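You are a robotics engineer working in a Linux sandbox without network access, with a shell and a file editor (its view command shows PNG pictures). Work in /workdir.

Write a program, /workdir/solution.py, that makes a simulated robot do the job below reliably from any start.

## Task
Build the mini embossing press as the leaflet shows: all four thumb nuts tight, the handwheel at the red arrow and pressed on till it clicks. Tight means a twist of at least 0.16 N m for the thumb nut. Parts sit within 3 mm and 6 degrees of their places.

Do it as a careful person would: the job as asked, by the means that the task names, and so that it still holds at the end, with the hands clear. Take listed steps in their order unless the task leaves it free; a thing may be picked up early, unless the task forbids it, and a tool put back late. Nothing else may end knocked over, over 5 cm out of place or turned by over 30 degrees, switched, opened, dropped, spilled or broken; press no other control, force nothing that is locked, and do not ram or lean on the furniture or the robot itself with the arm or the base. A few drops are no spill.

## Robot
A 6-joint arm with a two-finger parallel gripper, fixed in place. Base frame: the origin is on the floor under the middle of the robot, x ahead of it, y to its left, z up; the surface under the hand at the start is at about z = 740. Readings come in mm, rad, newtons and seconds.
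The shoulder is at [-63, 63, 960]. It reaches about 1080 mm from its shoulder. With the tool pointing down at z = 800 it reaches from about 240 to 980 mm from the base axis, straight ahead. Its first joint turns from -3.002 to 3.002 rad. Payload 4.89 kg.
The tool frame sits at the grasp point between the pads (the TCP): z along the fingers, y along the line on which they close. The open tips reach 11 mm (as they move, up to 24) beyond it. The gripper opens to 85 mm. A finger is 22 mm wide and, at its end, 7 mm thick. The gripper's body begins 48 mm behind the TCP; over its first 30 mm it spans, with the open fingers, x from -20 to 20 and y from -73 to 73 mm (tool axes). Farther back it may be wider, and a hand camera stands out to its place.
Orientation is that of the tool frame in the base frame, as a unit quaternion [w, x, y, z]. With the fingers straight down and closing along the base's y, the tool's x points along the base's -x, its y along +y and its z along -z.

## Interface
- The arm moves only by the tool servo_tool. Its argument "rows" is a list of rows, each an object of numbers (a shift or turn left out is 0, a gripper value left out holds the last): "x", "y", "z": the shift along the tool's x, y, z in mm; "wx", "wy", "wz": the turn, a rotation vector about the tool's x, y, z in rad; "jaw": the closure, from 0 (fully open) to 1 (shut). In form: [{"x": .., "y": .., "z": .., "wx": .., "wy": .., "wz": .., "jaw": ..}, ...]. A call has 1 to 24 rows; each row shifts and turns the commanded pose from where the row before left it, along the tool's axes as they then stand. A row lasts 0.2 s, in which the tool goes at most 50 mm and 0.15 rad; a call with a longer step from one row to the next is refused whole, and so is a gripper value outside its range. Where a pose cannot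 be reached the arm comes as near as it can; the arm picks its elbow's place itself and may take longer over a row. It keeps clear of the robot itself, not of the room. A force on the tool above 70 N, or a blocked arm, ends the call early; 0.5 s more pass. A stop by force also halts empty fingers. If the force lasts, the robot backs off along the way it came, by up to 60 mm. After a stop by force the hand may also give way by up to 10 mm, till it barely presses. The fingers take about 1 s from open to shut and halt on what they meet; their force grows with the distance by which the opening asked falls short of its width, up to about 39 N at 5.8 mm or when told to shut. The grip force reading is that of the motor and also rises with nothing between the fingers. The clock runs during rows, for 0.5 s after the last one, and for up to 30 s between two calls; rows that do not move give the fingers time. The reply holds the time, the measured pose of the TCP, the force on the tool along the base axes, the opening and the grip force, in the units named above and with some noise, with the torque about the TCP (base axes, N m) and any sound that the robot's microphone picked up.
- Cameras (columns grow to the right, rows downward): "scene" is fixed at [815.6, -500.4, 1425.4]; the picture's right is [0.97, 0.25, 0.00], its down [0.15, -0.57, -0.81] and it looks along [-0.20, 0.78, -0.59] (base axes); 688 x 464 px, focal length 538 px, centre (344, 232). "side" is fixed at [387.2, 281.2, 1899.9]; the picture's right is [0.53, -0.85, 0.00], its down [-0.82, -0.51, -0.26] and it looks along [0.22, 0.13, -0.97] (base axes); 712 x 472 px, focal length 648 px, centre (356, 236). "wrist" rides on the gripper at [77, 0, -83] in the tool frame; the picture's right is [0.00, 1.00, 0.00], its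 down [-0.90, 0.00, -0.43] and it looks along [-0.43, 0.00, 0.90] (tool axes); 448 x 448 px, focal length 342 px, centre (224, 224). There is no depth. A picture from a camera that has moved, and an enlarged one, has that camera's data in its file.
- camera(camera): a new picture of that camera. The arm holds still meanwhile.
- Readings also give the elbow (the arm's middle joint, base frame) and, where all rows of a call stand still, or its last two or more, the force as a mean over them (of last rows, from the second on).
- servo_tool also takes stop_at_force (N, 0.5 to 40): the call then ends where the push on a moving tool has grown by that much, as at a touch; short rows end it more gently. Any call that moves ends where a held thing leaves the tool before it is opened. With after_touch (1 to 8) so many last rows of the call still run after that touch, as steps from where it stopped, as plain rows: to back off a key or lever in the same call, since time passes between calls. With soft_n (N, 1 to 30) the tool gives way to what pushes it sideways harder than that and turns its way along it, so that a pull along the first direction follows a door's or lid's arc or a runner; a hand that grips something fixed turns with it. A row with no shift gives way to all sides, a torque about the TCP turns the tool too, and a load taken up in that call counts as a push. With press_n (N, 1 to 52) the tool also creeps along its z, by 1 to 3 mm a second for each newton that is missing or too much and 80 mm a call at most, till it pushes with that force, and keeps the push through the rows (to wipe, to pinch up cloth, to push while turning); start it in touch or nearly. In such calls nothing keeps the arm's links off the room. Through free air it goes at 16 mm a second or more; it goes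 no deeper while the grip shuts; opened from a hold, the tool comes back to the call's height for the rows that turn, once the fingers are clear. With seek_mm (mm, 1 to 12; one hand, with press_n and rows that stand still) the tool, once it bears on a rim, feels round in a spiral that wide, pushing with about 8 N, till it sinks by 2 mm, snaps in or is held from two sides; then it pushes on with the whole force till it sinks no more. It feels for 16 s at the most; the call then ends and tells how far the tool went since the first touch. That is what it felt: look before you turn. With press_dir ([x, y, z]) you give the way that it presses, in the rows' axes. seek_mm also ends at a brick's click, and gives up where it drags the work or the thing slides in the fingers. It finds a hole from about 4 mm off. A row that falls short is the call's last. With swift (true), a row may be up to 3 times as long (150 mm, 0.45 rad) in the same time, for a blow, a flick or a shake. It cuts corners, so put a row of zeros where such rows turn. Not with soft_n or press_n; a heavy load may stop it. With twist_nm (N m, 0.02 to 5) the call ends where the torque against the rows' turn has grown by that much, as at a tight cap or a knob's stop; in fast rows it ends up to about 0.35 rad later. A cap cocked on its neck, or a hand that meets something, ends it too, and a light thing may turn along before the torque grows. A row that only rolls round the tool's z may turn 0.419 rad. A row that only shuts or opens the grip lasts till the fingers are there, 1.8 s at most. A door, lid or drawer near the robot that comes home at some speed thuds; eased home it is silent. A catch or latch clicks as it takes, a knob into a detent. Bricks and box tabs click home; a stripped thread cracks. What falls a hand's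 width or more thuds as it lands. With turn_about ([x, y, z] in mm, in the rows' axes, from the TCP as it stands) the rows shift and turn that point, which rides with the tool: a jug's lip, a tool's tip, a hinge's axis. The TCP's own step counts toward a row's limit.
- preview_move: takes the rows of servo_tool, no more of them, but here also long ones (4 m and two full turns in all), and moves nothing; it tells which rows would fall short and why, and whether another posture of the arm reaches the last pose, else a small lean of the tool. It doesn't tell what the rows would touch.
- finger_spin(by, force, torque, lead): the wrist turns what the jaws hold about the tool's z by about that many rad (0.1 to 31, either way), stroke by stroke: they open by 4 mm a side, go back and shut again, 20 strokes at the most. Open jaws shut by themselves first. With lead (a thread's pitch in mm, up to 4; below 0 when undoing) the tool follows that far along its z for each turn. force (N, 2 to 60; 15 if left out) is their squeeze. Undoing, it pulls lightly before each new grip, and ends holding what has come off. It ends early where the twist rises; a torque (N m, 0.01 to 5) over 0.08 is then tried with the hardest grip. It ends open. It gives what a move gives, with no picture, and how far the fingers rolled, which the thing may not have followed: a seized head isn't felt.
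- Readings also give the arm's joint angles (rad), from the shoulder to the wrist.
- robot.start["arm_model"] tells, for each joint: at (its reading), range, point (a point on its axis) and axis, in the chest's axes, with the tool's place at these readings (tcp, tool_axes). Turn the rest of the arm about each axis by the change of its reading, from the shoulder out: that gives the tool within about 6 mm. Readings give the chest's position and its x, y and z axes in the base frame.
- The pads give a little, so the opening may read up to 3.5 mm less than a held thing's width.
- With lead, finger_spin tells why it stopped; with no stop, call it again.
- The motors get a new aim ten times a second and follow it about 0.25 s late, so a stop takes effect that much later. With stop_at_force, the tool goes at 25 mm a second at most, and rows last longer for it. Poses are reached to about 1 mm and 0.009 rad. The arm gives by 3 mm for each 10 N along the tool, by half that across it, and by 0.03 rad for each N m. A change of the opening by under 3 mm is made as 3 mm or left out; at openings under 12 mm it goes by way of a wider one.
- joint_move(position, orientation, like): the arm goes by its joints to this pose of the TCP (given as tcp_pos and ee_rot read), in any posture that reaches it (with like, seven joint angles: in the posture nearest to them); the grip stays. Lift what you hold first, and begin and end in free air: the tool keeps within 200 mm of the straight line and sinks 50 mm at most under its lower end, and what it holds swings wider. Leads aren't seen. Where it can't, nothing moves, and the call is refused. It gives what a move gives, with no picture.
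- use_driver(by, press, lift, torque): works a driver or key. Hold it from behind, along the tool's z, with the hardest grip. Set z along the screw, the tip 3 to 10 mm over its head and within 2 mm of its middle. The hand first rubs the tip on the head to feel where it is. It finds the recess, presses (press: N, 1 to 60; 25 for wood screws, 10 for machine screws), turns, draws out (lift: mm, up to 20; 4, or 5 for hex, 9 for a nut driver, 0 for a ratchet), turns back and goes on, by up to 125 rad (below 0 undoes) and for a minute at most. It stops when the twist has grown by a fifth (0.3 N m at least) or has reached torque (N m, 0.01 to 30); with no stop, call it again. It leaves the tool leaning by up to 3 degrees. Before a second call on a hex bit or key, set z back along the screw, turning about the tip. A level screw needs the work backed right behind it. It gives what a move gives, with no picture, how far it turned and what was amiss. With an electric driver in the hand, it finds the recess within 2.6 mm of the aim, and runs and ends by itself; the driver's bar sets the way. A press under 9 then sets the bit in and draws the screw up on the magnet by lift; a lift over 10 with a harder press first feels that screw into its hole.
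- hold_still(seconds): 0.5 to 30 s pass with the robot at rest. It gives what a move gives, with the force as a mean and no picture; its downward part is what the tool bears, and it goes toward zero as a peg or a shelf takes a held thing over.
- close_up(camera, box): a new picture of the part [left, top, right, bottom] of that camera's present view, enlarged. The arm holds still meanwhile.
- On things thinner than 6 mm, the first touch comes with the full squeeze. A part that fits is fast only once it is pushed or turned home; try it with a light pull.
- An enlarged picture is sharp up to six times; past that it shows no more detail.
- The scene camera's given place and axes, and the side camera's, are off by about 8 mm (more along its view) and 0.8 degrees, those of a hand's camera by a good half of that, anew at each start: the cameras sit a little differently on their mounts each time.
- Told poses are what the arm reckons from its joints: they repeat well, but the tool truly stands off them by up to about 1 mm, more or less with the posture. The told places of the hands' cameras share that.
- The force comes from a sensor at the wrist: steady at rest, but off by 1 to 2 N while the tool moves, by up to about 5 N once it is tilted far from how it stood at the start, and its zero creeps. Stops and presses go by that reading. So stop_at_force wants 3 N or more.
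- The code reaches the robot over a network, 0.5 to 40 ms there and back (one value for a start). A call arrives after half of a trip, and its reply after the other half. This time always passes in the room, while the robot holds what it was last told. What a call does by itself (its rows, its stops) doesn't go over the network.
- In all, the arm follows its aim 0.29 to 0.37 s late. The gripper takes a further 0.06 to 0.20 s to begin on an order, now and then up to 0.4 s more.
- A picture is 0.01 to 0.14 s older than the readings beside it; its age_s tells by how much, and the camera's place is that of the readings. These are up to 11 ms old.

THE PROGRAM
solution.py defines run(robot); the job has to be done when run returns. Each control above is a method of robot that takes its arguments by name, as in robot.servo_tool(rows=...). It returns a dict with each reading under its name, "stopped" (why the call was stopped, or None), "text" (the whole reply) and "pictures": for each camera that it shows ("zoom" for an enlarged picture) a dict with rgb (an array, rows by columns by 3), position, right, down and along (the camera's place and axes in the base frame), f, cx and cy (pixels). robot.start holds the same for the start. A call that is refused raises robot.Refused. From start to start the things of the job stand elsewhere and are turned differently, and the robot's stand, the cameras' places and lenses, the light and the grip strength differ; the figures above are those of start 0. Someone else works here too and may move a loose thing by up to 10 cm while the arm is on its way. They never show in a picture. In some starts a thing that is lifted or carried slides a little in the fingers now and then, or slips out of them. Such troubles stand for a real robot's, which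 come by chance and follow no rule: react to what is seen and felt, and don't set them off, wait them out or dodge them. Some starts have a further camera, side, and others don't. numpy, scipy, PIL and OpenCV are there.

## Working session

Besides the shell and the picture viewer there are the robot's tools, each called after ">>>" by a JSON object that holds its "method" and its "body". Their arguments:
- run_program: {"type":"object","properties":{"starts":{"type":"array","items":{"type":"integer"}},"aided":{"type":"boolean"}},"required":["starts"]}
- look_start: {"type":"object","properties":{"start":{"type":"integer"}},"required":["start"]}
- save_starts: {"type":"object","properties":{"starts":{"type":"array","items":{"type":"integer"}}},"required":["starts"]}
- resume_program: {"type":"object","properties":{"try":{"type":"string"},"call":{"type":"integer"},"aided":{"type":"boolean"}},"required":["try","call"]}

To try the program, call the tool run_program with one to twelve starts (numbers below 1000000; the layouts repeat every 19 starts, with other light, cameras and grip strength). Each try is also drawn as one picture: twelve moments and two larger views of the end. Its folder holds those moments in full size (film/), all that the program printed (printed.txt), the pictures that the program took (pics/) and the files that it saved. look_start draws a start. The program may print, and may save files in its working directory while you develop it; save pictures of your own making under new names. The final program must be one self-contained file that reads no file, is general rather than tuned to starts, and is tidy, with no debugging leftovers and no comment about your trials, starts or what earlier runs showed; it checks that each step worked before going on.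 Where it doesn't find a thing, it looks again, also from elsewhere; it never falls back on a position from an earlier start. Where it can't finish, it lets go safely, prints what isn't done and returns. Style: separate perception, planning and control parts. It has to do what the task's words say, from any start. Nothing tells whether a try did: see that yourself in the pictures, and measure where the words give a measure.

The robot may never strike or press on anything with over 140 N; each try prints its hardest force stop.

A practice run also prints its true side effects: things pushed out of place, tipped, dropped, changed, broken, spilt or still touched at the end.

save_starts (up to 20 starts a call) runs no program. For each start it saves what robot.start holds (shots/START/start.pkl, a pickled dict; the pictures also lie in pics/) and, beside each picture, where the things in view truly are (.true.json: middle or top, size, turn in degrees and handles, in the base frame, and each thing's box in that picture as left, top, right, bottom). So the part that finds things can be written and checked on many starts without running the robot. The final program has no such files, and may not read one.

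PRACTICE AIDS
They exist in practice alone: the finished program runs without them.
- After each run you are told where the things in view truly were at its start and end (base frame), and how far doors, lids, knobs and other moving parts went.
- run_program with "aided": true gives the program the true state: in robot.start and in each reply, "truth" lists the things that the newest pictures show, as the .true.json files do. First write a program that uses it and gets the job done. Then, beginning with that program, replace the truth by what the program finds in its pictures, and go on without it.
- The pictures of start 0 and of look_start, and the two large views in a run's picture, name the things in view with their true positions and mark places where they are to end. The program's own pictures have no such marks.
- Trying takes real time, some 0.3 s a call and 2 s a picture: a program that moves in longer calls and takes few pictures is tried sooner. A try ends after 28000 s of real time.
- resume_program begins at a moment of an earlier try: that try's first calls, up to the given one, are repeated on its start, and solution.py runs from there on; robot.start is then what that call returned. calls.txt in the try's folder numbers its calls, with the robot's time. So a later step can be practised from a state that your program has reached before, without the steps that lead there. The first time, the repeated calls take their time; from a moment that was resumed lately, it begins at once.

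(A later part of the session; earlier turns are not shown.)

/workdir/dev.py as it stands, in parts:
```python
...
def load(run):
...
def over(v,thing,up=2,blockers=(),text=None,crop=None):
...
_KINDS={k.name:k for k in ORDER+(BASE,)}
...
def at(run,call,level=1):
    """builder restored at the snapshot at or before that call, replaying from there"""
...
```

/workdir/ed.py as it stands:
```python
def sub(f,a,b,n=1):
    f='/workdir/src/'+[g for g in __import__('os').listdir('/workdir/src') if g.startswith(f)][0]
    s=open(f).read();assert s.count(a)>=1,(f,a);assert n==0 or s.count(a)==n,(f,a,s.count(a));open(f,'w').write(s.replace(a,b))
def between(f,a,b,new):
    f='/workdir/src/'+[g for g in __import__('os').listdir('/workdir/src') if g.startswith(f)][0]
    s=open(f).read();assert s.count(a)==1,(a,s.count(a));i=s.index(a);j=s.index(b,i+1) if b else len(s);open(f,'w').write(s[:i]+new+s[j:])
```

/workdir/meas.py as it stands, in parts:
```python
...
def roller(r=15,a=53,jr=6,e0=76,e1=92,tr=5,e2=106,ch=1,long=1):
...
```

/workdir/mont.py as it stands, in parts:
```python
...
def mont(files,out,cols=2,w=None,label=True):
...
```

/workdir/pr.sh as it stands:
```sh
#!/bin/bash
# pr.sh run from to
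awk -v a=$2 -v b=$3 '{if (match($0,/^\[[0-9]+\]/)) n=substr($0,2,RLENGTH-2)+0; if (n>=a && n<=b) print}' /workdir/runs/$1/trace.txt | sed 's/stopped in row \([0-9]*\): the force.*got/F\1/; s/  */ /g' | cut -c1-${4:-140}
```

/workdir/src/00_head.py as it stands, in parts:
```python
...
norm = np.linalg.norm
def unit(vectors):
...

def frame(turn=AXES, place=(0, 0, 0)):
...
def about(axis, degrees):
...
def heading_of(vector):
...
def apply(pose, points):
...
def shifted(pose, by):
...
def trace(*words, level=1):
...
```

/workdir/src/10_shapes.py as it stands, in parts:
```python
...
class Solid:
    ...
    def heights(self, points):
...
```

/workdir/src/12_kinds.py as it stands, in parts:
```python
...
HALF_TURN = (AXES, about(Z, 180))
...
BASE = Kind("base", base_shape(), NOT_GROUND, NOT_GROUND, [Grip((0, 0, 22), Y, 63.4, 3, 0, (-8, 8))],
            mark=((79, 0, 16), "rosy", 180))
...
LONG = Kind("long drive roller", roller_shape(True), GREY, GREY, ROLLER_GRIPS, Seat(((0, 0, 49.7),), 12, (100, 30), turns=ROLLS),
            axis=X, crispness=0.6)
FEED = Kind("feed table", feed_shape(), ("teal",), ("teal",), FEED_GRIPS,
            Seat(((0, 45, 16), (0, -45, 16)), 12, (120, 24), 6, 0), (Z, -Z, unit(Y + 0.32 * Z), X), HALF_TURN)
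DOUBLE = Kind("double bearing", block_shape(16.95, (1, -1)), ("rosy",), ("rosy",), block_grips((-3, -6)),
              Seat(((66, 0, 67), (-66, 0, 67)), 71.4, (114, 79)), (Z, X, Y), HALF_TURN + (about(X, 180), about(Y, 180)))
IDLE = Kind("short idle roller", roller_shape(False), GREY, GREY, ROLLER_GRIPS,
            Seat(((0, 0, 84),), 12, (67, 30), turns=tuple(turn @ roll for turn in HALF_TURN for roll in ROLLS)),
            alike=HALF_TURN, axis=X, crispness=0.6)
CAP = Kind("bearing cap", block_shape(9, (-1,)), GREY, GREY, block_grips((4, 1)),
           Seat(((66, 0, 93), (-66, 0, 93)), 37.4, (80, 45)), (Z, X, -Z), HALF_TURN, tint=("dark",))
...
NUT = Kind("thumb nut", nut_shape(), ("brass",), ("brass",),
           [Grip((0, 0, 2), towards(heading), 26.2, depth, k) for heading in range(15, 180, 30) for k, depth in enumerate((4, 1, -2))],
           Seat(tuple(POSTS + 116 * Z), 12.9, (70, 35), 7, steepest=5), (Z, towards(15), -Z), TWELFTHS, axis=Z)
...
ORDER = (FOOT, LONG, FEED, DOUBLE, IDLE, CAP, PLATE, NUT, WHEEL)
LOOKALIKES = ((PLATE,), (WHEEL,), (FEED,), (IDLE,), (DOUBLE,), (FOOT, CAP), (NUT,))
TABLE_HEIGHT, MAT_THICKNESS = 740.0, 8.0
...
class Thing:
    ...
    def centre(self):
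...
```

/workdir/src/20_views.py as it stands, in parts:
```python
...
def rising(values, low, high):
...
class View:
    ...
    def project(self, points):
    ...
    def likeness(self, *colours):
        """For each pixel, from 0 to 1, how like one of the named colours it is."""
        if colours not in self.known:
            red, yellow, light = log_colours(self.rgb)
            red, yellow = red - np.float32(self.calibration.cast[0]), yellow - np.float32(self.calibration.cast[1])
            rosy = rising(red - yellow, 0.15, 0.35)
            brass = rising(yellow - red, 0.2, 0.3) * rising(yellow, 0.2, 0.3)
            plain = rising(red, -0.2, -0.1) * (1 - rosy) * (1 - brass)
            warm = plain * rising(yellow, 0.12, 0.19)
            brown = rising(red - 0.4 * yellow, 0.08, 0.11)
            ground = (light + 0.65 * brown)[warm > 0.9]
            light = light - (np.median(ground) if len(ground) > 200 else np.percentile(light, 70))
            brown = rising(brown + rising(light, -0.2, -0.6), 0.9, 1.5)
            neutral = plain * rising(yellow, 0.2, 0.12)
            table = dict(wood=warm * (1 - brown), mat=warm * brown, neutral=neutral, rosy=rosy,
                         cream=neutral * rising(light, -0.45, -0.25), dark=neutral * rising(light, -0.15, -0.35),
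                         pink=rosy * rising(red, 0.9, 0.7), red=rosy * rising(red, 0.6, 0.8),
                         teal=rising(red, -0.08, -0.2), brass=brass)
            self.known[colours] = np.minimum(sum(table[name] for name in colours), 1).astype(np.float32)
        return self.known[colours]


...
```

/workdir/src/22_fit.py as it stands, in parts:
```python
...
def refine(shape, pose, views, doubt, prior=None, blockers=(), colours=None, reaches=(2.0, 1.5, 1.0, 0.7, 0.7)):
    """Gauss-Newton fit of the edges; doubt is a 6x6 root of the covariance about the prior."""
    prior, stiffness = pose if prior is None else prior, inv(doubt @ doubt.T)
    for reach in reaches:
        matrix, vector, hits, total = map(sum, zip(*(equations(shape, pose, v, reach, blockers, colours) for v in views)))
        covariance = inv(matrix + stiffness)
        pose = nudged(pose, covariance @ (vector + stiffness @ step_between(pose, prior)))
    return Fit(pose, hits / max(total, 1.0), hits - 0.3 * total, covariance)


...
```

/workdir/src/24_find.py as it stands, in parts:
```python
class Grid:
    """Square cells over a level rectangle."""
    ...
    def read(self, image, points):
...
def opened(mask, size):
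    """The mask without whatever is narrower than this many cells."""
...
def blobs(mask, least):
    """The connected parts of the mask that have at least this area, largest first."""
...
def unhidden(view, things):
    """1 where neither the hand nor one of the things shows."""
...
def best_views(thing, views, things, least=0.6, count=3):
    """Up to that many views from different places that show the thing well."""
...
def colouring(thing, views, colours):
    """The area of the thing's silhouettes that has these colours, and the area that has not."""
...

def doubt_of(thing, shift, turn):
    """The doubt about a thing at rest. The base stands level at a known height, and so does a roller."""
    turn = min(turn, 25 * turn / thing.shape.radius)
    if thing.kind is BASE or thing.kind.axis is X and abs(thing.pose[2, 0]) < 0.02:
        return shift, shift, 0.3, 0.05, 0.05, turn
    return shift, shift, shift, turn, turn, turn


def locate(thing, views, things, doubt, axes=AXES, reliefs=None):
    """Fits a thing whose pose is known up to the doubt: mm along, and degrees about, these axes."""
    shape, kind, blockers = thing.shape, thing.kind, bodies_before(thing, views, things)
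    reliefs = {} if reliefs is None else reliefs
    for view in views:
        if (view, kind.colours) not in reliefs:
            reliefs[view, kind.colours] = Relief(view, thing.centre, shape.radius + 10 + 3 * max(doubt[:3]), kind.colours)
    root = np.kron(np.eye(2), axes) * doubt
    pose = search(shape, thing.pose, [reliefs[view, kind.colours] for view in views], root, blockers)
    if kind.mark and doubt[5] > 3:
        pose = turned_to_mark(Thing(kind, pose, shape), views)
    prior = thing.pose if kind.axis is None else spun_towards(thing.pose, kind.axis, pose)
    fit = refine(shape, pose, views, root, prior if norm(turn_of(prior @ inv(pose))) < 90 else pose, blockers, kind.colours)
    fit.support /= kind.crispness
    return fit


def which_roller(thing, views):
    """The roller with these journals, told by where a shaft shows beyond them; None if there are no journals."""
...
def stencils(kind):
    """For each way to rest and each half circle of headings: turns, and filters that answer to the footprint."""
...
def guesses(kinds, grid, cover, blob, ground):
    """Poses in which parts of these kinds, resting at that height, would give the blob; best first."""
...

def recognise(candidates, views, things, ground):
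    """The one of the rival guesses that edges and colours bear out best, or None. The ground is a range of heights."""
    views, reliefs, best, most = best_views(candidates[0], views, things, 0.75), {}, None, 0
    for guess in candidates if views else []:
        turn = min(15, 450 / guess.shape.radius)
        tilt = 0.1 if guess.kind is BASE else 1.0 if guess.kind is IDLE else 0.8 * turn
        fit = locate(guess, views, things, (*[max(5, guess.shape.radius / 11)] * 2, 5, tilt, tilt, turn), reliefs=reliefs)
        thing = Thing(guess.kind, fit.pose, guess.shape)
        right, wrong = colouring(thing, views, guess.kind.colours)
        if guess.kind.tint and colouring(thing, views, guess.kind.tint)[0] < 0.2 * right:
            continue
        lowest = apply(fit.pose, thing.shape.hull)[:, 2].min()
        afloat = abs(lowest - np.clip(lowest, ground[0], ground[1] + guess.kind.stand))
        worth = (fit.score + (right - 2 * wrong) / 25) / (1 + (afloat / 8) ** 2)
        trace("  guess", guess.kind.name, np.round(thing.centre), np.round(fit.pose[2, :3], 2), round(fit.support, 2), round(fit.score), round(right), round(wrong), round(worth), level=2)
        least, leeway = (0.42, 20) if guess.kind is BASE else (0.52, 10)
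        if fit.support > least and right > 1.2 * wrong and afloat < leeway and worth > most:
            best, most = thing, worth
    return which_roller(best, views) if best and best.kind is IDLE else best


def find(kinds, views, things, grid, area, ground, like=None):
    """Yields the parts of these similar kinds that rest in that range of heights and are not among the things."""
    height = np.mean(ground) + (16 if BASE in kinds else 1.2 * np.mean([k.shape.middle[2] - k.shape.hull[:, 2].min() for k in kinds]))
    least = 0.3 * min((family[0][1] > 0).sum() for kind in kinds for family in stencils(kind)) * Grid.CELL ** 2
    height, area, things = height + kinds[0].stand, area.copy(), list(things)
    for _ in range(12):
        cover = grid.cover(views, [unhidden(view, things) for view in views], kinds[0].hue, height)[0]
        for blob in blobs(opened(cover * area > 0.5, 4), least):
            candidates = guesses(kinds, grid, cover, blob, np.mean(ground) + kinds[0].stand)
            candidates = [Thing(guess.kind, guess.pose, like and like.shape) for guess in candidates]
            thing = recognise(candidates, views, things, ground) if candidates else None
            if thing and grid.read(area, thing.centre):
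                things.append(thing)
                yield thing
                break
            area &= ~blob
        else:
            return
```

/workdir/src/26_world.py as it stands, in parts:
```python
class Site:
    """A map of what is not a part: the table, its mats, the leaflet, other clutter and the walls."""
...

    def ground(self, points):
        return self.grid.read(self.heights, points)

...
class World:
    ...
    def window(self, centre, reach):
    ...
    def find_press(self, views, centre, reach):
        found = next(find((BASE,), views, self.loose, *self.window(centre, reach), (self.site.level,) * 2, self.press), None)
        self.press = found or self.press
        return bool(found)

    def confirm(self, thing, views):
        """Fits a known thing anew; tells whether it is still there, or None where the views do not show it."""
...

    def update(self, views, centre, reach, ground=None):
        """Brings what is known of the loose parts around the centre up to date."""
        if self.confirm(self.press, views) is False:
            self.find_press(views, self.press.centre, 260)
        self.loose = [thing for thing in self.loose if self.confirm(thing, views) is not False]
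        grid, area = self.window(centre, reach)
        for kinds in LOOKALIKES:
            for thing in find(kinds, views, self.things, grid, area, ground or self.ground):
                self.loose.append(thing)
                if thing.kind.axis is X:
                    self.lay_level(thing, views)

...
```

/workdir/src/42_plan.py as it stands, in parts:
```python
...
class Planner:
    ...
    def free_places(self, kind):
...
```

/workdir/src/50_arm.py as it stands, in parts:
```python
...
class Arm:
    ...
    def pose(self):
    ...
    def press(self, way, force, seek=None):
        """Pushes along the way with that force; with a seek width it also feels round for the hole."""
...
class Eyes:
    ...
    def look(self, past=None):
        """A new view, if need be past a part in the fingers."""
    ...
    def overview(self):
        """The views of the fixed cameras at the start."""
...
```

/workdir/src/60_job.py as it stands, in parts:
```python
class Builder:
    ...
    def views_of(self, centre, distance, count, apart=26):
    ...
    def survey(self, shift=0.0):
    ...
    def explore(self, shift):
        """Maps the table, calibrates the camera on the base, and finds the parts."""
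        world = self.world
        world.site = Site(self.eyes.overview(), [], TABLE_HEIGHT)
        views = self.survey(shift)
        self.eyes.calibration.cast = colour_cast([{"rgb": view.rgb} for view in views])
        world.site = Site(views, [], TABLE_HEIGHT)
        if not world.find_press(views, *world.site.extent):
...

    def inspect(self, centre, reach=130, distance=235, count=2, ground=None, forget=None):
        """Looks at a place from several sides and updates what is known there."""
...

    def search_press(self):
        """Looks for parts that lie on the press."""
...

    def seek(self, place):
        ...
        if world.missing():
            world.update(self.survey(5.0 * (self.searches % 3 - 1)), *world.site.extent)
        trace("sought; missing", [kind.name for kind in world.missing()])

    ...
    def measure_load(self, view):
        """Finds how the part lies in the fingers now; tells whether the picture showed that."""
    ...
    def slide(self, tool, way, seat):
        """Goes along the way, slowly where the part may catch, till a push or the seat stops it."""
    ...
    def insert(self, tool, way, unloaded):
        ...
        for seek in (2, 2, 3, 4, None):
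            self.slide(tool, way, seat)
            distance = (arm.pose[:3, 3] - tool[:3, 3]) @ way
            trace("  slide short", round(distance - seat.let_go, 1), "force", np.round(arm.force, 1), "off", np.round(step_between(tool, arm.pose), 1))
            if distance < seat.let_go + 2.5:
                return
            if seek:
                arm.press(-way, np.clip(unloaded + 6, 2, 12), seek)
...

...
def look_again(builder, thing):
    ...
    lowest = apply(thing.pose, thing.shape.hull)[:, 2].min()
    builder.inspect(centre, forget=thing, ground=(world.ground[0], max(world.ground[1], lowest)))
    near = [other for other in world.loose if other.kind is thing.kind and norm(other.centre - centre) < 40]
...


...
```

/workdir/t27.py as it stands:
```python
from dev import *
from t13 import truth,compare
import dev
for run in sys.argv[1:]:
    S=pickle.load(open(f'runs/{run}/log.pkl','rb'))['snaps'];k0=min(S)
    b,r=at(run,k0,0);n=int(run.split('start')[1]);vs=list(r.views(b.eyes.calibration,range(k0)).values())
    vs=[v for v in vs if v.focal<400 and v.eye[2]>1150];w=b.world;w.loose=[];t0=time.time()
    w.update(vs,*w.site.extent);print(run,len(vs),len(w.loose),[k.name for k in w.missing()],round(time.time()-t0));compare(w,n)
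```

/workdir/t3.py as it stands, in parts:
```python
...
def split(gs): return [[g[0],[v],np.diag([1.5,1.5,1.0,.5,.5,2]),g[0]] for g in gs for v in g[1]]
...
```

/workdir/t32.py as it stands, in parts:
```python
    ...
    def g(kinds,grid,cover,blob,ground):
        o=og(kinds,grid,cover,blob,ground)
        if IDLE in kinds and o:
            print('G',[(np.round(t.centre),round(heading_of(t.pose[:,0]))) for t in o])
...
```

View /workdir/v/a.png

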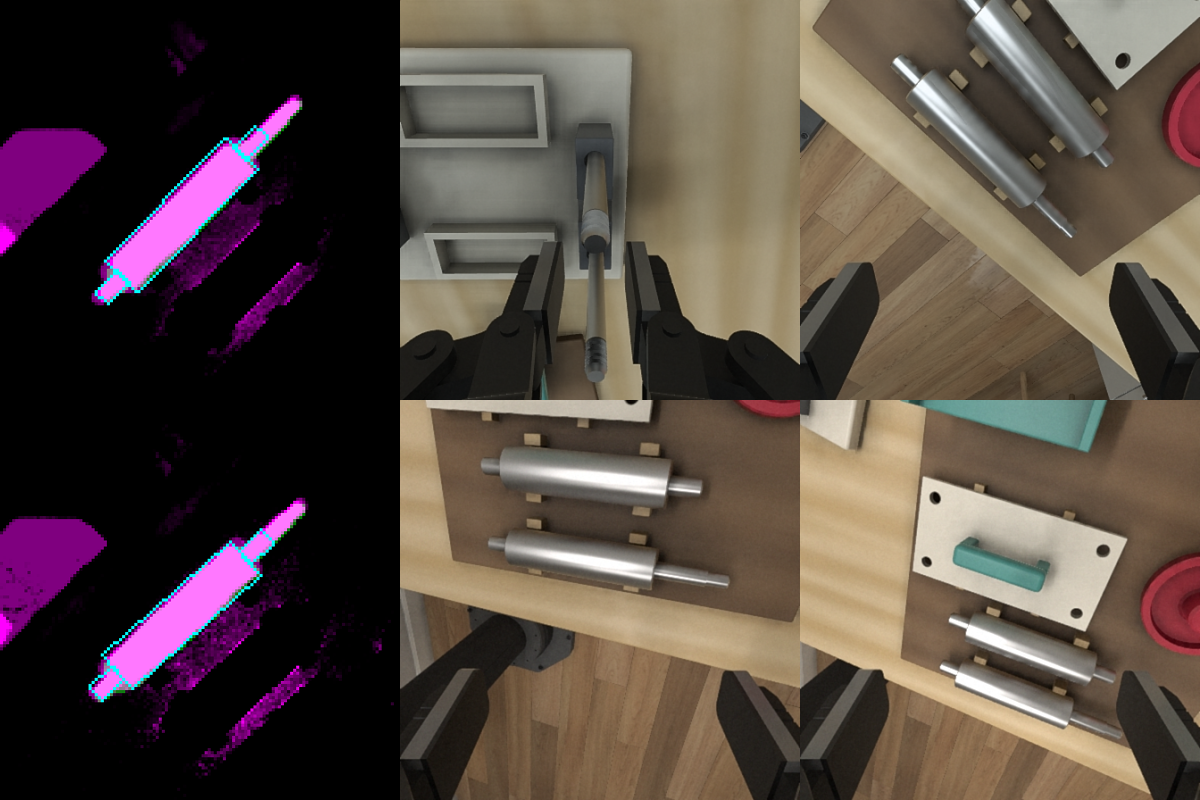

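```bash
cd /workdir && python - <<'E'
from ed import *
sub('20','neutral = plain * rising(yellow, 0.2, 0.12)','neutral = plain * np.minimum(rising(yellow, 0.2, 0.12), rising(red + yellow, 0.37, 0.27))')
between('24','def recognise(',None,'''def roller_rivals(guess, ground):
    """A roller mirrors its surroundings, which blurs its height; so it is tried level on either ground, and aslant."""
    level = [shifted(guess.pose, (height - np.mean(ground)) * Z) for height in ground]
    return [Thing(IDLE, pose) for pose in level + [level[1] @ frame(about(Y, angle)) for angle in (-8, 8)]]


def recognise(candidates, views, things, ground):
    """The one of the rival guesses that edges and colours bear out best, or None. The ground is a range of heights."""
    views, reliefs, best, most = best_views(candidates[0], views, things, 0.75), {}, None, 0
    for guess in candidates if views else []:
        kind, shift, turn = guess.kind, max(5, guess.shape.radius / 11), min(15, 450 / guess.shape.radius)
        rise, tilt = (5, 0.1) if kind is BASE else (0.3, 0.05) if lies_level(guess) else (5, 0.8 * turn)
        fit = locate(guess, views, things, (shift, shift, rise, tilt, tilt, turn), reliefs=reliefs)
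        thing = Thing(kind, fit.pose, guess.shape)
        right, wrong = colouring(thing, views, kind.colours)
        if kind.tint and colouring(thing, views, kind.tint)[0] < 0.2 * right:
            continue
        lowest = apply(fit.pose, thing.shape.hull)[:, 2].min()
        afloat = abs(lowest - np.clip(lowest, ground[0], ground[1] + kind.stand))
        worth = (fit.score + (right - 2 * wrong) / 25) / (1 + (afloat / 8) ** 2)
        trace("  guess", guess.kind.name, np.round(thing.centre), np.round(fit.pose[2, :3], 2), round(fit.support, 2), round(fit.score), round(right), round(wrong), round(worth), level=2)
        least, leeway = (0.42, 20) if kind is BASE else (0.52, 10)
        if fit.support > least and right > 1.2 * wrong and afloat < leeway and worth > most:
            best, most = thing, worth
    return which_roller(Thing(IDLE, best.pose), views) if best and best.kind.axis is X else best


def find(kinds, views, things, grid, area, ground, hints=(), like=None):
    """Yields the parts of these similar kinds that rest in that range of heights and are not among the things.

    Hints are parts as they were seen before; they compete with the new guesses.
    """
    height = np.mean(ground) + (16 if BASE in kinds else 1.2 * np.mean([k.shape.middle[2] - k.shape.hull[:, 2].min() for k in kinds]))
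    least = 0.3 * min((family[0][1] > 0).sum() for kind in kinds for family in stencils(kind)) * Grid.CELL ** 2
    height, area, things = height + kinds[0].stand, area.copy(), list(things)
    for _ in range(12):
        cover = grid.cover(views, [unhidden(view, things) for view in views], kinds[0].hue, height)[0]
        for blob in blobs(opened(cover * area > 0.5, 4), least):
            candidates = guesses(kinds, grid, cover, blob, np.mean(ground) + kinds[0].stand)
            candidates = [Thing(guess.kind, guess.pose, like and like.shape) for guess in candidates]
            if candidates and IDLE in kinds:
                candidates = roller_rivals(candidates[0], ground)
            candidates += [hint for hint in hints if hint.kind.hue == kinds[0].hue and candidates
                           and (hint.kind in kinds or hint.kind is LONG and IDLE in kinds) and norm(hint.centre - candidates[0].centre) < 30]
            thing = recognise(candidates, views, things, ground) if candidates else None
            if thing and grid.read(area, thing.centre):
                things.append(thing)
                yield thing
                break
            area &= ~blob
        else:
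            return
''')
sub('24','''            candidates += [hint for hint in hints if hint.kind.hue == kinds[0].hue and candidates
                           and (hint.kind in kinds or hint.kind is LONG and IDLE in kinds) and norm(hint.centre - candidates[0].centre) < 30]
''','''            candidates += [hint for hint in hints if candidates and norm(hint.centre - candidates[0].centre) < 30]
''')
between('24','def doubt_of(','def locate(','''def lies_level(thing):
    return thing.kind is BASE or thing.kind.axis is X and abs(thing.pose[2, 0]) < 0.02


def doubt_of(thing, shift, turn):
    """The doubt about a thing at rest. The base stands level at a known height, and so does a level roller."""
    turn = min(turn, 25 * turn / thing.shape.radius)
    return (shift, shift, 0.3, 0.05, 0.05, turn) if lies_level(thing) else (shift, shift, shift, turn, turn, turn)


''')
sub('26','(self.site.level,) * 2, self.press), None)','(self.site.level,) * 2, like=self.press), None)')
between('26','    def update(self',None,'''    def update(self, views, centre, reach, ground=None, doubted=()):
        """Brings what is known of the loose parts around the centre up to date; doubted ones must be found anew."""
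        if self.confirm(self.press, views) is False:
            self.find_press(views, self.press.centre, 260)
        verdicts = [(thing, self.confirm(thing, views)) for thing in self.loose]
        self.loose = [thing for thing, there in verdicts if there is None or there and thing not in doubted]
        grid, area = self.window(centre, reach)
        for kinds in LOOKALIKES:
            hints = [thing for thing in doubted if thing not in self.loose and thing.kind in kinds]
            for thing in find(kinds, views, self.things, grid, area, ground or self.ground, hints):
                self.loose.append(thing)
                if thing.kind.axis is X:
                    self.lay_level(thing, views)

    def lay_level(self, roller, views):
        """The ground beneath a roller tells its height better than its picture does."""
        height = self.site.ground(roller.centre) + roller.shape.hull[:, 2].max()
        if abs(roller.pose[2, 0]) < 0.06 and roller.centre[2] < height + 6 and height < self.ground[1] + 16:
            roller.pose = frame(about(Z, heading_of(roller.pose[:, 0])), np.r_[roller.pose[:2, 3], height])
            views = best_views(roller, views, self.things, 0.5)
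            roller.pose = locate(roller, views, self.things, doubt_of(roller, 4, 6)).pose if views else roller.pose
''')
sub('26','''    def ground(self, points):''','''    def admit(self, point):
        """Notes that there is no wall around this place of the hand."""
        self.indoors = np.maximum(self.indoors, 150 - norm(self.grid.places - point[:2], axis=2))

    def ground(self, points):''')
sub('12','(FEED,), (IDLE,), (DOUBLE,)','(FEED,), (IDLE, LONG), (DOUBLE,)')
sub('24','''    height = np.mean(ground) + (16 if BASE''','''    kinds = [kind for kind in kinds if kind is not LONG]
    height = np.mean(ground) + (16 if BASE''')
sub('60','''        world.site = Site(self.eyes.overview(), [], TABLE_HEIGHT)
''','''        world.site = Site(self.eyes.overview(), [], TABLE_HEIGHT)
        world.site.admit(self.arm.pose[:3, 3])
''')
between('60','    def inspect(self','    def search_press','''    def inspect(self, centre, reach=130, distance=235, count=2, ground=None, doubted=()):
        """Looks at a place from several sides and updates what is known there."""
        self.world.update(self.views_of(centre, distance, count), centre, reach, ground, doubted)

''')
sub('60','''            world.update(self.survey(5.0 * (self.searches % 3 - 1)), *world.site.extent)
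''','''            views = self.survey(5.0 * (self.searches % 3 - 1))
            world.update(views, *world.site.extent, doubted=world.loose)
            world.site = Site(views, world.things, world.site.level)
''')
sub('60','builder.inspect(centre, forget=thing, ground=(world.ground[0], max(world.ground[1], lowest)))','builder.inspect(centre, ground=(world.ground[0], max(world.ground[1], lowest)), doubted=[thing])')
sub('60','''            self.slide(tool, way, seat)
            distance =''','''            self.slide(tool, way, seat)
            if (arm.pose[:3, 3] - tool[:3, 3]) @ way > seat.let_go + 2.5:
                before = self.load.pose
                self.measure_load(self.eyes.look())
                tool = shifted(tool, tool[:3, :3] @ (before - self.load.pose)[:3, 3] @ way * way)
            distance =''')
E
sed -i 's/if IDLE in kinds and o:/if 0:/' t32.py; python t32.py | grep -v "bearing" | cut -c1-150; python t27.py 026_start36 026_start26 026_start25
```

```text
  confirm short idle roller [-0.5  0.   0.1  0.   0.  -0. ] 1.04
  confirm long drive roller [-0.6  0.2  0.1 -0.   0.  -0.1] 0.74
  guess short idle roller [723.  18. 754.] [-0.  0.  1.] 0.4 -45 6917 1124 142
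  guess short idle roller [725.  18. 762.] [ 0. -0.  1.] 0.5 -2 6420 1573 129
  guess short idle roller [722.  19. 755.] [ 0.19 -0.03  0.98] 0.56 27 6585 1504 70
  guess short idle roller [723.  19. 752.] [-0.01  0.08  1.  ] 0.43 -32 7090 960 153
  guess long drive roller [738.  10. 762.] [-0. -0.  1.] 0.74 135 7499 1227 337
  shaft [1.0, 1.0, 1.0, 0.0]
long drive roller [738.  10. 762.] [-0. -0.  1.] tilt 12 w 30 48 cost 1.1 fit [ 0.  0. 50.]
end 192
  confirm short idle roller [-0.1  0.5 -0.1 -0.   0.   0.2] 1.1
  confirm long drive roller [-0.1  0.2 -0.1  0.  -0.  -0.3] 0.79
  guess short idle roller [730.  91. 754.] [-0.  0.  1.] 0.59 41 7279 687 277
  guess short idle roller [733.  93. 762.] [0. 0. 1.] 0.78 128 6996 995 328
  guess short idle roller [729.  91. 753.] [0.1  0.03 0.99] 0.56 28 7237 734 160
  guess short idle roller [733.  93. 762.] [-0.01  0.03  1.  ] 0.77 127 6988 976 328
  guess long drive roller [744.  82. 762.] [ 0. -0.  1.] 0.79 159 7629 1083 378
  shaft [1.0, 1.0, 1.0, 0.0]
long drive roller [744.  82. 762.] [ 0. -0.  1.] tilt 12 w 30 48 cost 1.0 fit [ 0.  0. 50.]
  recheck [ 0.2 -0.1 -0.2  0.  -0.   0.5] 0.83
  recheck [-0.1 -0.3  0.   0.  -0.  -0.1] 0.87
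  width 33.6 of 30
end 131
026_start36 11 16 [] 13
   bearing cap [381. 327. 753.] [0.01 0.12 0.99] | bearing cap [-1. -1. -2.] 18
026_start26 11 16 [] 13
026_start25 11 16 [] 15
```

```bash
cd /workdir && python - <<'E'
from ed import *
sub('24','''    level = [shifted(guess.pose, (height - np.mean(ground)) * Z) for height in ground]
    return [Thing(IDLE, pose) for pose in level + [level[1] @ frame(about(Y, angle)) for angle in (-8, 8)]]
''','''    low, high = (shifted(guess.pose, (height - np.mean(ground)) * Z) for height in ground)
    poses = low, high, high @ frame(about(Y, 8)), high @ frame(about(Y, -8))
    return [Thing(kind, pose @ frame(turn)) for pose in poses for kind, turn in zip((IDLE, LONG, LONG), (AXES, *HALF_TURN))]
''')
E
cat > t33.py <<'E'
# fresh finds in the close views of every recorded advance, without the hint
from dev import *
import dev
def cases(run):
    S=pickle.load(open(f'runs/{run}/log.pkl','rb'))['snaps'];L=open(f'runs/{run}/trace.txt').read().split('\n')
    for k in sorted(S):
        b,r=at(run,k,0);w=b.world
        kind=next((q for q in ORDER if b.planner.free_places(q)),None)
        idx=[]
        for i in range(k,min(k+12,len(r.log))):
            if r.log[i][0]=='camera': idx.append(i)
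            elif 'jaw' in str(r.log[i][1]) and idx: break
        c=sorted((t for t in w.loose if t.kind is kind),key=lambda t:norm(t.centre-w.press.centre))
        if not c or not idx: continue
        vs=list(r.views(b.eyes.calibration,idx[:2]).values())
        if norm(vs[0].project(c[0].centre)-[224,176])>40: continue
        yield k,b,c[0],vs
if __name__=='__main__':
  for run in sys.argv[1:]:
    n=0
    for k,b,t,vs in cases(run):
        w=b.world;old=Thing(t.kind,t.pose);w.loose.remove(t);before=list(w.loose);n+=1
        w.update(vs,t.centre,130);new=[x for x in w.loose if x not in before]
        ok=len(new)==1 and new[0].kind is t.kind and norm(new[0].centre-old.centre)<6 and max(abs((new[0].pose@frame(a))[2,:3]-old.pose[2,:3]).max()<.3 or t.kind.axis is X or t.kind is NUT and abs(new[0].pose[2,2]-old.pose[2,2])<.3 for a in t.kind.alike)
        if not ok: print(run,k,t.kind.name,np.round(old.centre),old.pose[2,:3],'->',[(x.kind.name,np.round(x.centre),x.pose[2,:3]) for x in new],flush=True)
    print(run,n,flush=True)
E
(python t33.py 026_start{20,25,26,27,30} 025_start{19,24,28} > /tmp/a 2>&1 & python t33.py 026_start{31,33,34,36} 025_start{29,32,37} 024_start{22,23} >/tmp/b 2>&1; wait); cat /tmp/a /tmp/b | sed 's/array//g; s/  */ /g' | cut -c1-200
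```

```text
026_start20 24
026_start25 301 bearing cap [381. 310. 747.] [ 1. -0. 0.] -> []
026_start25 318 bearing cap [571. 247. 874.] [ 0.97 -0.23 0. ] -> []
026_start25 21
026_start26 147 long drive roller [738. 76. 748.] [-0.01 0. 1. ] -> [('long drive roller', ([744., 82., 762.]), ([ 0., -0., 1.]))]
026_start26 18
026_start27 17
026_start30 18
025_start19 17
025_start24 24
025_start28 111 foot bearing [527. 333. 786.] [-0.19 0.98 -0.01] -> []
025_start28 19
026_start31 17
026_start33 310 double bearing [228. 752. 775.] [-0.01 -0. 1. ] -> [('double bearing', ([227., 752., 756.]), ([-0., 0., 1.]))]
026_start33 388 bearing cap [451. 638. 748.] [ 1. -0.01 -0.02] -> [('bearing cap', ([451., 640., 749.]), ([ 0.95, -0.02, 0.3 ]))]
026_start33 22
026_start34 341 bearing cap [536. 360. 747.] [ 1. -0. 0.] -> []
026_start34 371 bearing cap [536. 360. 747.] [0. 0. 1.] -> [('bearing cap', ([535., 361., 748.]), ([ 0.09, -0.01, -1. ]))]
026_start34 476 thumb nut [571. 621. 746.] [0.06 0.02 1. ] -> [('thumb nut', ([572., 622., 752.]), ([-0.47, 0.43, -0.77]))]
026_start34 24
026_start36 5
025_start29 16bash:  5930 Killed                     python t33.py 026_start{31,33,34,36} 025_start{29,32,37} 024_start{22,23} > /tmp/b 2>&1
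```

```bash
cd /workdir && cat > t34.py <<'E'
from t33 import *
ims=[]
for a in sys.argv[1:]:
    run,k0=a.split(':')
    for k,b,t,vs in cases(run):
        if k==int(k0):
            print(a);dev.TRACE=2;w=b.world;w.loose.remove(t);before=list(w.loose);w.update(vs,t.centre,130);new=[x for x in w.loose if x not in before]
            ims+=[over(v,(new+[t])[0],4,crop=60,text=a[4:]) for v in vs];break
mont(ims,'v/a.png',4,420)
E
python t34.py 026_start25:301 025_start28:111 026_start34:341 026_start34:371 | grep -v confirm | sed 's/  */ /g' | cut -c1-110 | head -70; ./pr.sh 026_start34 355 392 120
```

```text
026_start25:301
 guess short idle roller [392. 314. 754.] [-0. 0. 1.] 0.21 -136 2633 5271 -452
 guess long drive roller [381. 322. 754.] [-0. 0. 1.] 0.18 -176 2591 6013 -554
 guess long drive roller [414. 299. 754.] [-0. -0. 1.] 0.19 -170 2672 5936 -538
 guess short idle roller [390. 312. 762.] [-0. -0. 1.] 0.26 -111 2431 5460 -451
 guess long drive roller [378. 321. 762.] [-0. -0. 1.] 0.22 -152 2400 6143 -547
 guess long drive roller [404. 302. 762.] [-0. 0. 1.] 0.23 -150 2450 6148 -544
 guess short idle roller [399. 306. 763.] [-0.15 -0.01 0.99] 0.28 -103 2421 5485 -445
 guess long drive roller [381. 319. 759.] [-0.13 -0.03 0.99] 0.22 -156 2452 6104 -546
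 guess long drive roller [411. 297. 764.] [0.17 0.01 0.99] 0.24 -142 2400 6130 -520
 guess short idle roller [393. 310. 762.] [ 0.11 -0.01 0.99] 0.27 -108 2441 5357 -439
 guess long drive roller [382. 317. 764.] [ 0.1 -0.01 1. ] 0.23 -150 2388 6080 -541
 guess long drive roller [405. 303. 759.] [-0.12 0. 0.99] 0.22 -148 2520 6045 -530
 guess foot bearing [384. 316. 741.] [0.33 0.01 0.94] 0.33 19 2965 332 20
 guess foot bearing [384. 317. 741.] [ 0.33 -0.02 -0.94] 0.39 59 2959 308 24
 guess bearing cap [383. 315. 747.] [0.33 0.02 0.94] 0.38 47 2780 252 99
 guess bearing cap [383. 315. 747.] [ 0.94 0.02 -0.33] 0.5 126 2762 288 162
 guess bearing cap [383. 315. 747.] [ 0.94 -0.03 0.33] 0.44 88 2790 290 136
 guess bearing cap [383. 315. 747.] [ 0.33 -0.03 -0.94] 0.36 36 2789 245 92
 guess foot bearing [395. 295. 776.] [ 0.34 0.94 -0.01] 0.37 38 1170 1179 -9
 guess foot bearing [395. 295. 777.] [-0.34 0.94 0.01] 0.32 13 1165 1195 -35
025_start28:111
026_start34:341
 guess short idle roller [549. 343. 753.] [-0. -0. 1.] 0.33 -78 2746 5128 -378
 guess long drive roller [536. 352. 753.] [-0. 0. 1.] 0.27 -126 2702 5828 -484
 guess long drive roller [561. 334. 753.] [ 0. -0. 1.] 0.29 -112 2799 5852 -468
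 guess short idle roller [551. 355. 761.] [-0. 0. 1.] 0.27 -108 2511 5347 -436
 guess long drive roller [539. 363. 761.] [-0. 0. 1.] 0.24 -143 2466 6079 -531
 guess long drive roller [562. 346. 761.] [0. 0. 1.] 0.23 -144 2550 6114 -531
 guess short idle roller [554. 353. 762.] [-0.15 -0.01 0.99] 0.32 -86 2527 5432 -419
 guess long drive roller [542. 362. 759.] [-0.13 -0. 0.99] 0.28 -123 2530 6126 -512
 guess long drive roller [564. 345. 762.] [0.09 0.01 1. ] 0.27 -124 2539 6076 -508
 guess short idle roller [550. 357. 757.] [ 0.11 -0. 0.99] 0.27 -106 2551 5210 -397
 guess long drive roller [541. 363. 759.] [ 0.1 -0.01 1. ] 0.24 -141 2494 5911 -511
 guess long drive roller [563. 348. 755.] [-0.1 -0. 0.99] 0.25 -134 2640 5902 -467
 guess foot bearing [539. 361. 745.] [ 0.27 -0.09 0.96] 0.38 57 2897 501 29
 guess foot bearing [538. 363. 740.] [ 0.26 -0.01 -0.96] 0.43 80 3011 466 30
 guess bearing cap [537. 361. 746.] [ 0.21 -0.01 0.98] 0.46 93 2846 326 153
 guess bearing cap [537. 362. 747.] [ 0.96 0.03 -0.27] 0.52 119 2817 332 174
 guess bearing cap [537. 362. 747.] [ 0.96 -0.03 0.27] 0.51 131 2821 331 183
 guess bearing cap [537. 361. 746.] [ 0.23 -0.01 -0.97] 0.44 91 2827 293 153
 guess foot bearing [514. 371. 776.] [0.26 0.95 0.17] 0.31 3 1259 1319 -42
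 guess foot bearing [514. 371. 778.] [-0.22 0.96 -0.18] 0.35 26 1177 1493 -44
026_start34:371
 guess foot bearing [534. 362. 740.] [0.09 0.01 1. ] 0.66 268 2867 822 61
 guess foot bearing [534. 362. 740.] [ 0.09 -0.01 -1. ] 0.71 286 2869 819 64
 guess bearing cap [535. 361. 748.] [0. 0.01 1. ] 0.78 280 2694 621 338
 guess bearing cap [535. 361. 748.] [ 1. 0.01 -0.05] 0.63 185 2695 580 246
 guess bearing cap [535. 361. 748.] [ 1. -0.01 0. ] 0.68 212 2698 623 270
 guess bearing cap [535. 361. 748.] [ 0.09 -0.01 -1. ] 0.69 278 2685 510 342
 guess foot bearing [550. 370. 776.] [0.08 0.98 0.16] 0.29 -4 1124 1581 -73
 guess foot bearing [550. 370. 776.] [-0.08 0.98 -0.16] 0.28 -9 1124 1581 -78
[355] bearing cap [535. 359. 748.] [1. 0.01 0.03] tilt 43 w 75.7 85 cost 20.0 put [536. 360. 747.]
[358] recheck [-0. 0.5 -0.2 1.4 -1.1 0.5] 0.73
[360] recheck [-0.2 -0.1 0.2 0.1 -0.5 -0.4] 0.69
[361] width 76.0 of 75.7
[364] hold [-0.68 0.24 0.25 0.43 -0.25 -0.2 ] 0.84
[366] hold [-0.36 -0.14 1.83 0.29 4.03 0.22] 0.85
[368] stop: F11 [529.2 369.2 761. ] [-0.2 -1.6 0.7] 76.0
[371] SNAP
[375] bearing cap [535. 361. 748.] [0.09 0.01 1. ] tilt 5 w 75.7 85 cost 3.3 fit [-66. 0. 93.]
[378] recheck [ 0.3 -0.6 -0.3 -2.4 -1.8 0.3] 0.8
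[380] recheck [-0.2 0. -0.5 -0.3 -0.7 -0.2] 0.83
[381] width 76.0 of 75.7
[384] hold [-0.5 0.09 1.07 0.56 2.58 0.36] 0.83
[387] hold [ 0.04 -0.03 -0.06 0.17 0.18 0.1 ] 0.87
[387] base [ 0.4 -0.66 -0.33 -0.01 0.01 0.02] 0.72
[390] hold [ 0.22 0.06 -0.26 -0.02 -2.13 -0.06] 0.88
[390] base [-0.02 0.13 0.01 0.01 0.03 -0.06] 0.72
[392] hold [-0.07 0. 0.07 -0.05 1.68 0.01] 0.86
[392] base [-0.03 0.05 -0.09 0.01 0.04 -0.04] 0.77
```

View /workdir/v/a.png

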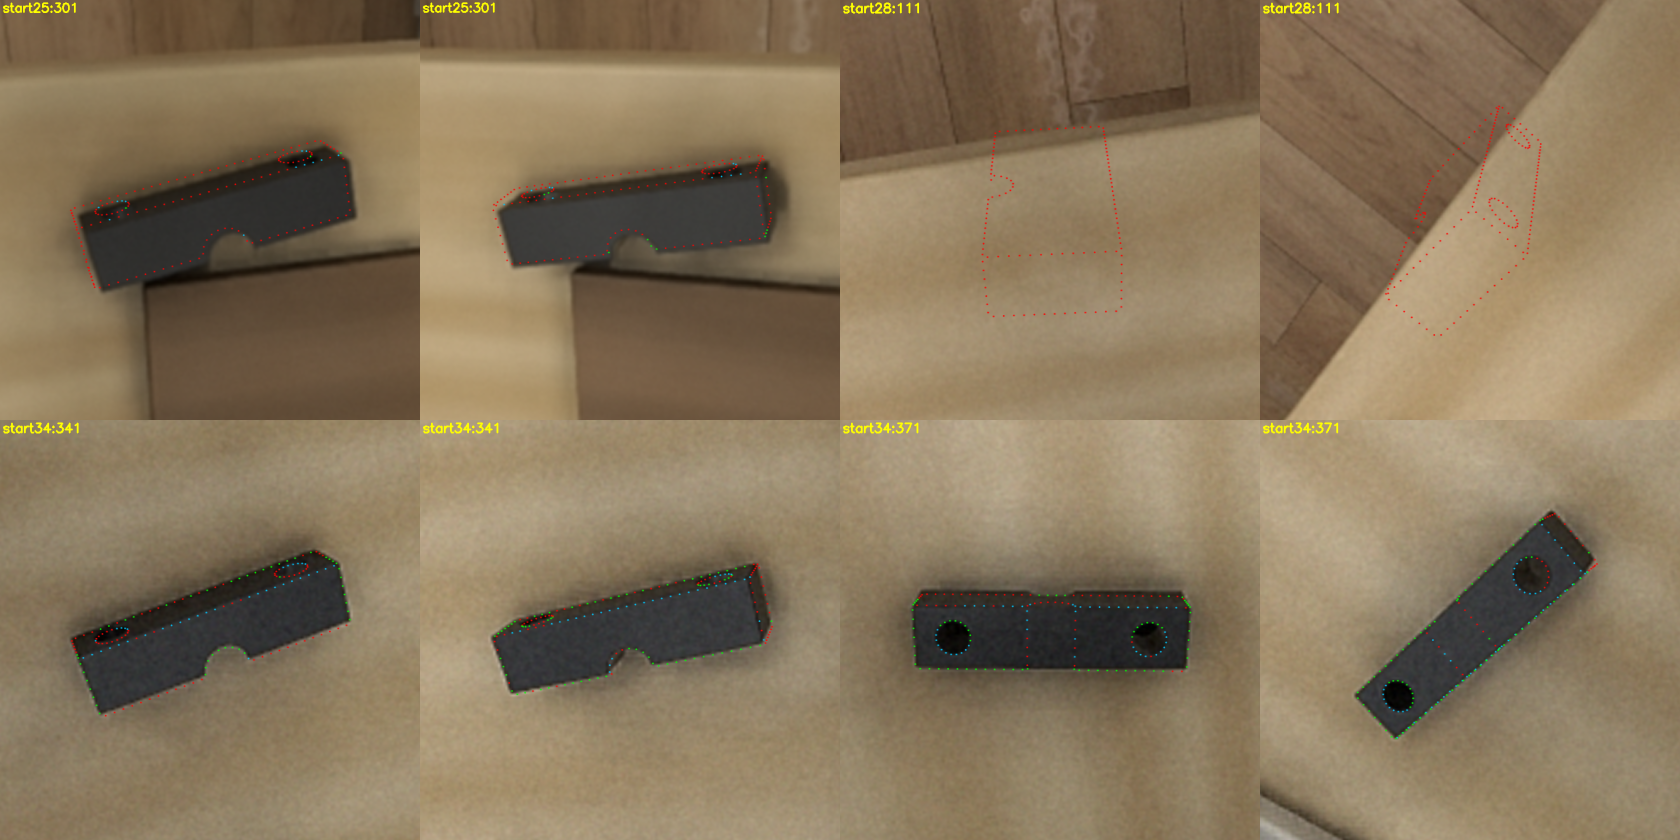

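```bash
cd /workdir && cat > t35.py <<'E'
# twin test: for each foot/cap that was then fitted or moved, scores of the four rolls in the inspect views and in the recheck views
from dev import *
import dev,re
out=[]
run=sys.argv[1]
S=pickle.load(open(f'runs/{run}/log.pkl','rb'))['snaps'];L=open(f'runs/{run}/trace.txt').read().split('\n');ks=sorted(S)
for j,l in enumerate(L):
    m=re.match(r'\[(\d+)\] (foot bearing|bearing cap) \[(.*?)\] \[(.*?)\] tilt',l)
    if not m or 'recheck' not in L[j+1] or 'recheck' not in L[j+2]: continue
    i=int(m[1]);k=max(k for k in ks if k<=i);b,r=at(run,k,0);kind=_k=dev._KINDS[m[2]];c=np.array(m[3].split(),float);up=unit(np.array(m[4].split(),float))
    cam=[q for q in range(k,i+8) if r.log[q][0]=='camera'];ins=[q for q in cam if q<i][-2:];rec=[q for q in cam if q>=i][:2]
    V=r.views(b.eyes.calibration,ins+rec);w=b.world
    t=min(w.loose,key=lambda t:norm(t.centre-c))
    if t.kind is not kind or norm(t.centre-c)>10: continue
    w.loose.remove(t)
    best=max((t.pose@frame(about(X,a))@frame(about(Z,h)) for a in (0,90,180,270) for h in (0,180)),key=lambda p:p[2,:3]@up);best[:3,3]=c
    row=[]
    for a in (0,90,180,270) if kind is CAP else (0,180):
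        g=Thing(kind,best@frame(about(X,a)));g.pose=locate(g,[V[q] for q in ins],w.things,(2,2,2,3,3,3)).pose;res=[]
        for idx in (ins,rec[:1],rec[1:]):
            f=locate(g,[V[q] for q in idx],w.things,(1,1,1,2,2,2));tot=f.score/(f.support-.3);res+=[f.support*tot,tot]
        row.append(res)
    out.append((run,i,kind.name,up,np.array(row)))
pickle.dump(out,open(f'/tmp/tw_{run}.pkl','wb'))
E
ls runs | grep -E "^02[456]" | grep -v start35 | xargs -P2 -n1 python t35.py; cat > t36.py <<'E'
import pickle,glob,numpy as np
np.set_printoptions(precision=2,suppress=True,linewidth=170)
A=sum((pickle.load(open(f,'rb')) for f in sorted(glob.glob('/tmp/tw_*.pkl'))),[]);print(len(A))
for name in ('foot bearing','bearing cap'):
  for toll in (.3,.4,.5,.6):
    M=np.array([(lambda s:s[0]-s[1:].max(0))(a[4][:,::2]-toll*a[4][:,1::2]) for a in A if a[2]==name]);M=np.c_[M,M.sum(1)]
    print(name,toll,'min',M.min(0),'p10',np.percentile(M,10,axis=0),'med',np.median(M,0))
for a in A:
    s=a[4][:,::2]-.45*a[4][:,1::2];m=s[0]-s[1:].max(0)
    if m[0]<15 or a[3][2]<-.5: print(a[:3],a[3],m)
E
python t36.py
```

```text
76
foot bearing 0.3 min [42.18 10.24 15.01 94.96] p10 [54.48 13.73 19.   97.94] med [ 68.24  21.29  23.63 110.78]
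foot bearing 0.4 min [35.94  6.82 12.08 83.62] p10 [49.77 10.32 15.95 86.16] med [63.46 17.78 20.95 99.58]
foot bearing 0.5 min [29.7   3.4   9.14 71.7 ] p10 [45.05  6.92 12.9  73.74] med [59.05 13.75 18.2  88.47]
foot bearing 0.6 min [23.46 -0.34  6.2  51.98] p10 [40.33  3.1   9.85 62.04] med [54.64 10.23 15.09 77.21]
bearing cap 0.3 min [-413.41 -201.39 -192.53 -802.49] p10 [-361.94 -166.76 -115.69 -675.07] med [43.38 29.32 28.52 99.67]
bearing cap 0.4 min [-411.54 -189.98 -188.26 -778.08] p10 [-361.47 -153.56  -94.3  -639.01] med [ 48.08  30.6   29.68 106.93]
bearing cap 0.5 min [-411.26 -178.57 -185.46 -753.67] p10 [-361.   -139.65  -72.91 -602.95] med [ 53.39  32.49  30.98 114.93]
bearing cap 0.6 min [-410.98 -169.33 -182.66 -729.26] p10 [-359.14 -124.82  -51.48 -566.9 ] med [ 58.64  34.39  32.28 122.98]
('025_start24', 406, 'bearing cap') [ 1.    0.01 -0.  ] [-399.34 -171.97 -157.7 ]
('025_start29', 287, 'bearing cap') [-0.01 -0.01  1.  ] [12.91 29.15 28.34]
('026_start25', 332, 'bearing cap') [1.   0.01 0.  ] [-397.2  -177.33 -172.39]
('026_start33', 392, 'bearing cap') [ 0.95 -0.02  0.3 ] [-50.04 -27.89 -23.38]
('026_start34', 305, 'bearing cap') [1.   0.   0.01] [-353.48 -172.49 -186.86]
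('026_start34', 325, 'bearing cap') [ 1.   -0.01 -0.  ] [-411.4  -184.27 -170.19]
('026_start34', 355, 'bearing cap') [1.   0.01 0.03] [-392.23 -140.71  -65.08]
```

```bash
cd /workdir && python - <<'E'
from ed import *
sub('22','hits - 0.3 * total','hits - 0.38 * total')
between('24','def recognise(','def find(','''def trials(guess, views):
    """The doubts with which to fit a guess: as lying flat, and as leaning on something. None if its colour is amiss."""
    right, wrong = colouring(guess, views, guess.kind.colours)
    shift, turn = max(5, guess.shape.radius / 11), min(15, 450 / guess.shape.radius)
    if right < 0.7 * wrong:
        return []
    if lies_level(guess):
        return [(shift, shift, 5 if guess.kind is BASE else 0.3, 0.05, 0.05, turn)]
    return [(shift, shift, 5, tilt, tilt, turn) for tilt in (1.0, 0.8 * turn)]


def worth_of(thing, fit, views, ground):
    """How well edges and colours bear out a fit, with the ground in that range of heights; 0 where they do not."""
    kind = thing.kind
    right, wrong = colouring(thing, views, kind.colours)
    lowest = apply(fit.pose, thing.shape.hull)[:, 2].min()
    afloat = abs(lowest - np.clip(lowest, ground[0], ground[1] + kind.stand))
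    least, leeway = (0.42, 20) if kind is BASE else (0.52, 10)
    trace("  guess", kind.name, np.round(thing.centre), np.round(fit.pose[2, :3], 2), round(fit.support, 2), round(fit.score), round(right), round(wrong), round(afloat), level=2)
    if fit.support < least or right < 1.2 * wrong or afloat > leeway or kind.tint and colouring(thing, views, kind.tint)[0] < 0.2 * right:
        return 0.0
    return (fit.score + (right - 2 * wrong) / 25) / (1 + (afloat / 8) ** 2)


def recognise(candidates, views, things, ground):
    """The one of the rival guesses that the views bear out best, or None."""
    views, reliefs, best, most = best_views(candidates[0], views, things, 0.75), {}, None, 0
    for guess in candidates if views else []:
        for doubt in trials(guess, views):
            fit = locate(guess, views, things, doubt, reliefs=reliefs)
            thing = Thing(guess.kind, fit.pose, guess.shape)
            worth = worth_of(thing, fit, views, ground)
            if worth > most:
                best, most = thing, worth
    return which_roller(Thing(IDLE, best.pose), views) if best and best.kind.axis is X else best


''')
E
python t34.py 026_start25:301 026_start34:341 026_start34:371 026_start33:388| grep -v confirm | sed 's/  */ /g' | awk '/start/||$(NF-4)>0.6' | cut -c1-110 | head -70; python t27.py 026_start36 026_start26 026_start25
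```

```text
026_start25:301
 guess bearing cap [381. 312. 748.] [1. 0.01 0. ] 0.62 163 2895 760 1
026_start34:341
 guess bearing cap [535. 359. 748.] [1. 0.01 0. ] 0.64 171 2905 723 0
026_start34:371
 guess foot bearing [535. 361. 740.] [-0. 0.01 1. ] 0.66 188 2866 1023 16
 guess foot bearing [534. 362. 740.] [0.09 0.01 1. ] 0.66 209 2867 822 16
 guess foot bearing [535. 361. 740.] [-0. -0.01 -1. ] 0.73 211 2867 1023 16
 guess foot bearing [534. 362. 740.] [ 0.09 -0.01 -1. ] 0.71 230 2869 819 16
 guess bearing cap [535. 361. 748.] [0. 0.01 1. ] 0.78 234 2694 621 0
 guess bearing cap [535. 361. 748.] [0. 0.01 1. ] 0.78 233 2694 621 0
 guess bearing cap [535. 361. 747.] [ 1. 0. -0.] 0.66 154 2699 623 0
 guess bearing cap [535. 361. 748.] [ 1. 0.01 -0.05] 0.63 141 2695 580 0
 guess bearing cap [535. 361. 747.] [ 1. -0. 0.] 0.69 168 2699 623 0
 guess bearing cap [535. 361. 748.] [ 1. -0.01 0. ] 0.68 168 2698 623 0
 guess bearing cap [535. 361. 748.] [ 0. -0.01 -1. ] 0.69 203 2694 621 0
 guess bearing cap [535. 361. 748.] [ 0.09 -0.01 -1. ] 0.69 220 2685 510 1
026_start33:388
 guess bearing cap [451. 638. 748.] [ 1. -0.01 -0. ] 0.63 172 2795 866 1
 guess bearing cap [451. 640. 749.] [ 0.95 -0.02 0.3 ] 0.61 109 2729 370 2
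026_start36 11 16 [] 25
   bearing cap [381. 327. 753.] [0.01 0.12 0.99] | bearing cap [-1. -1. -2.] 18
026_start26 11 16 [] 23
026_start25 11 16 [] 23
```

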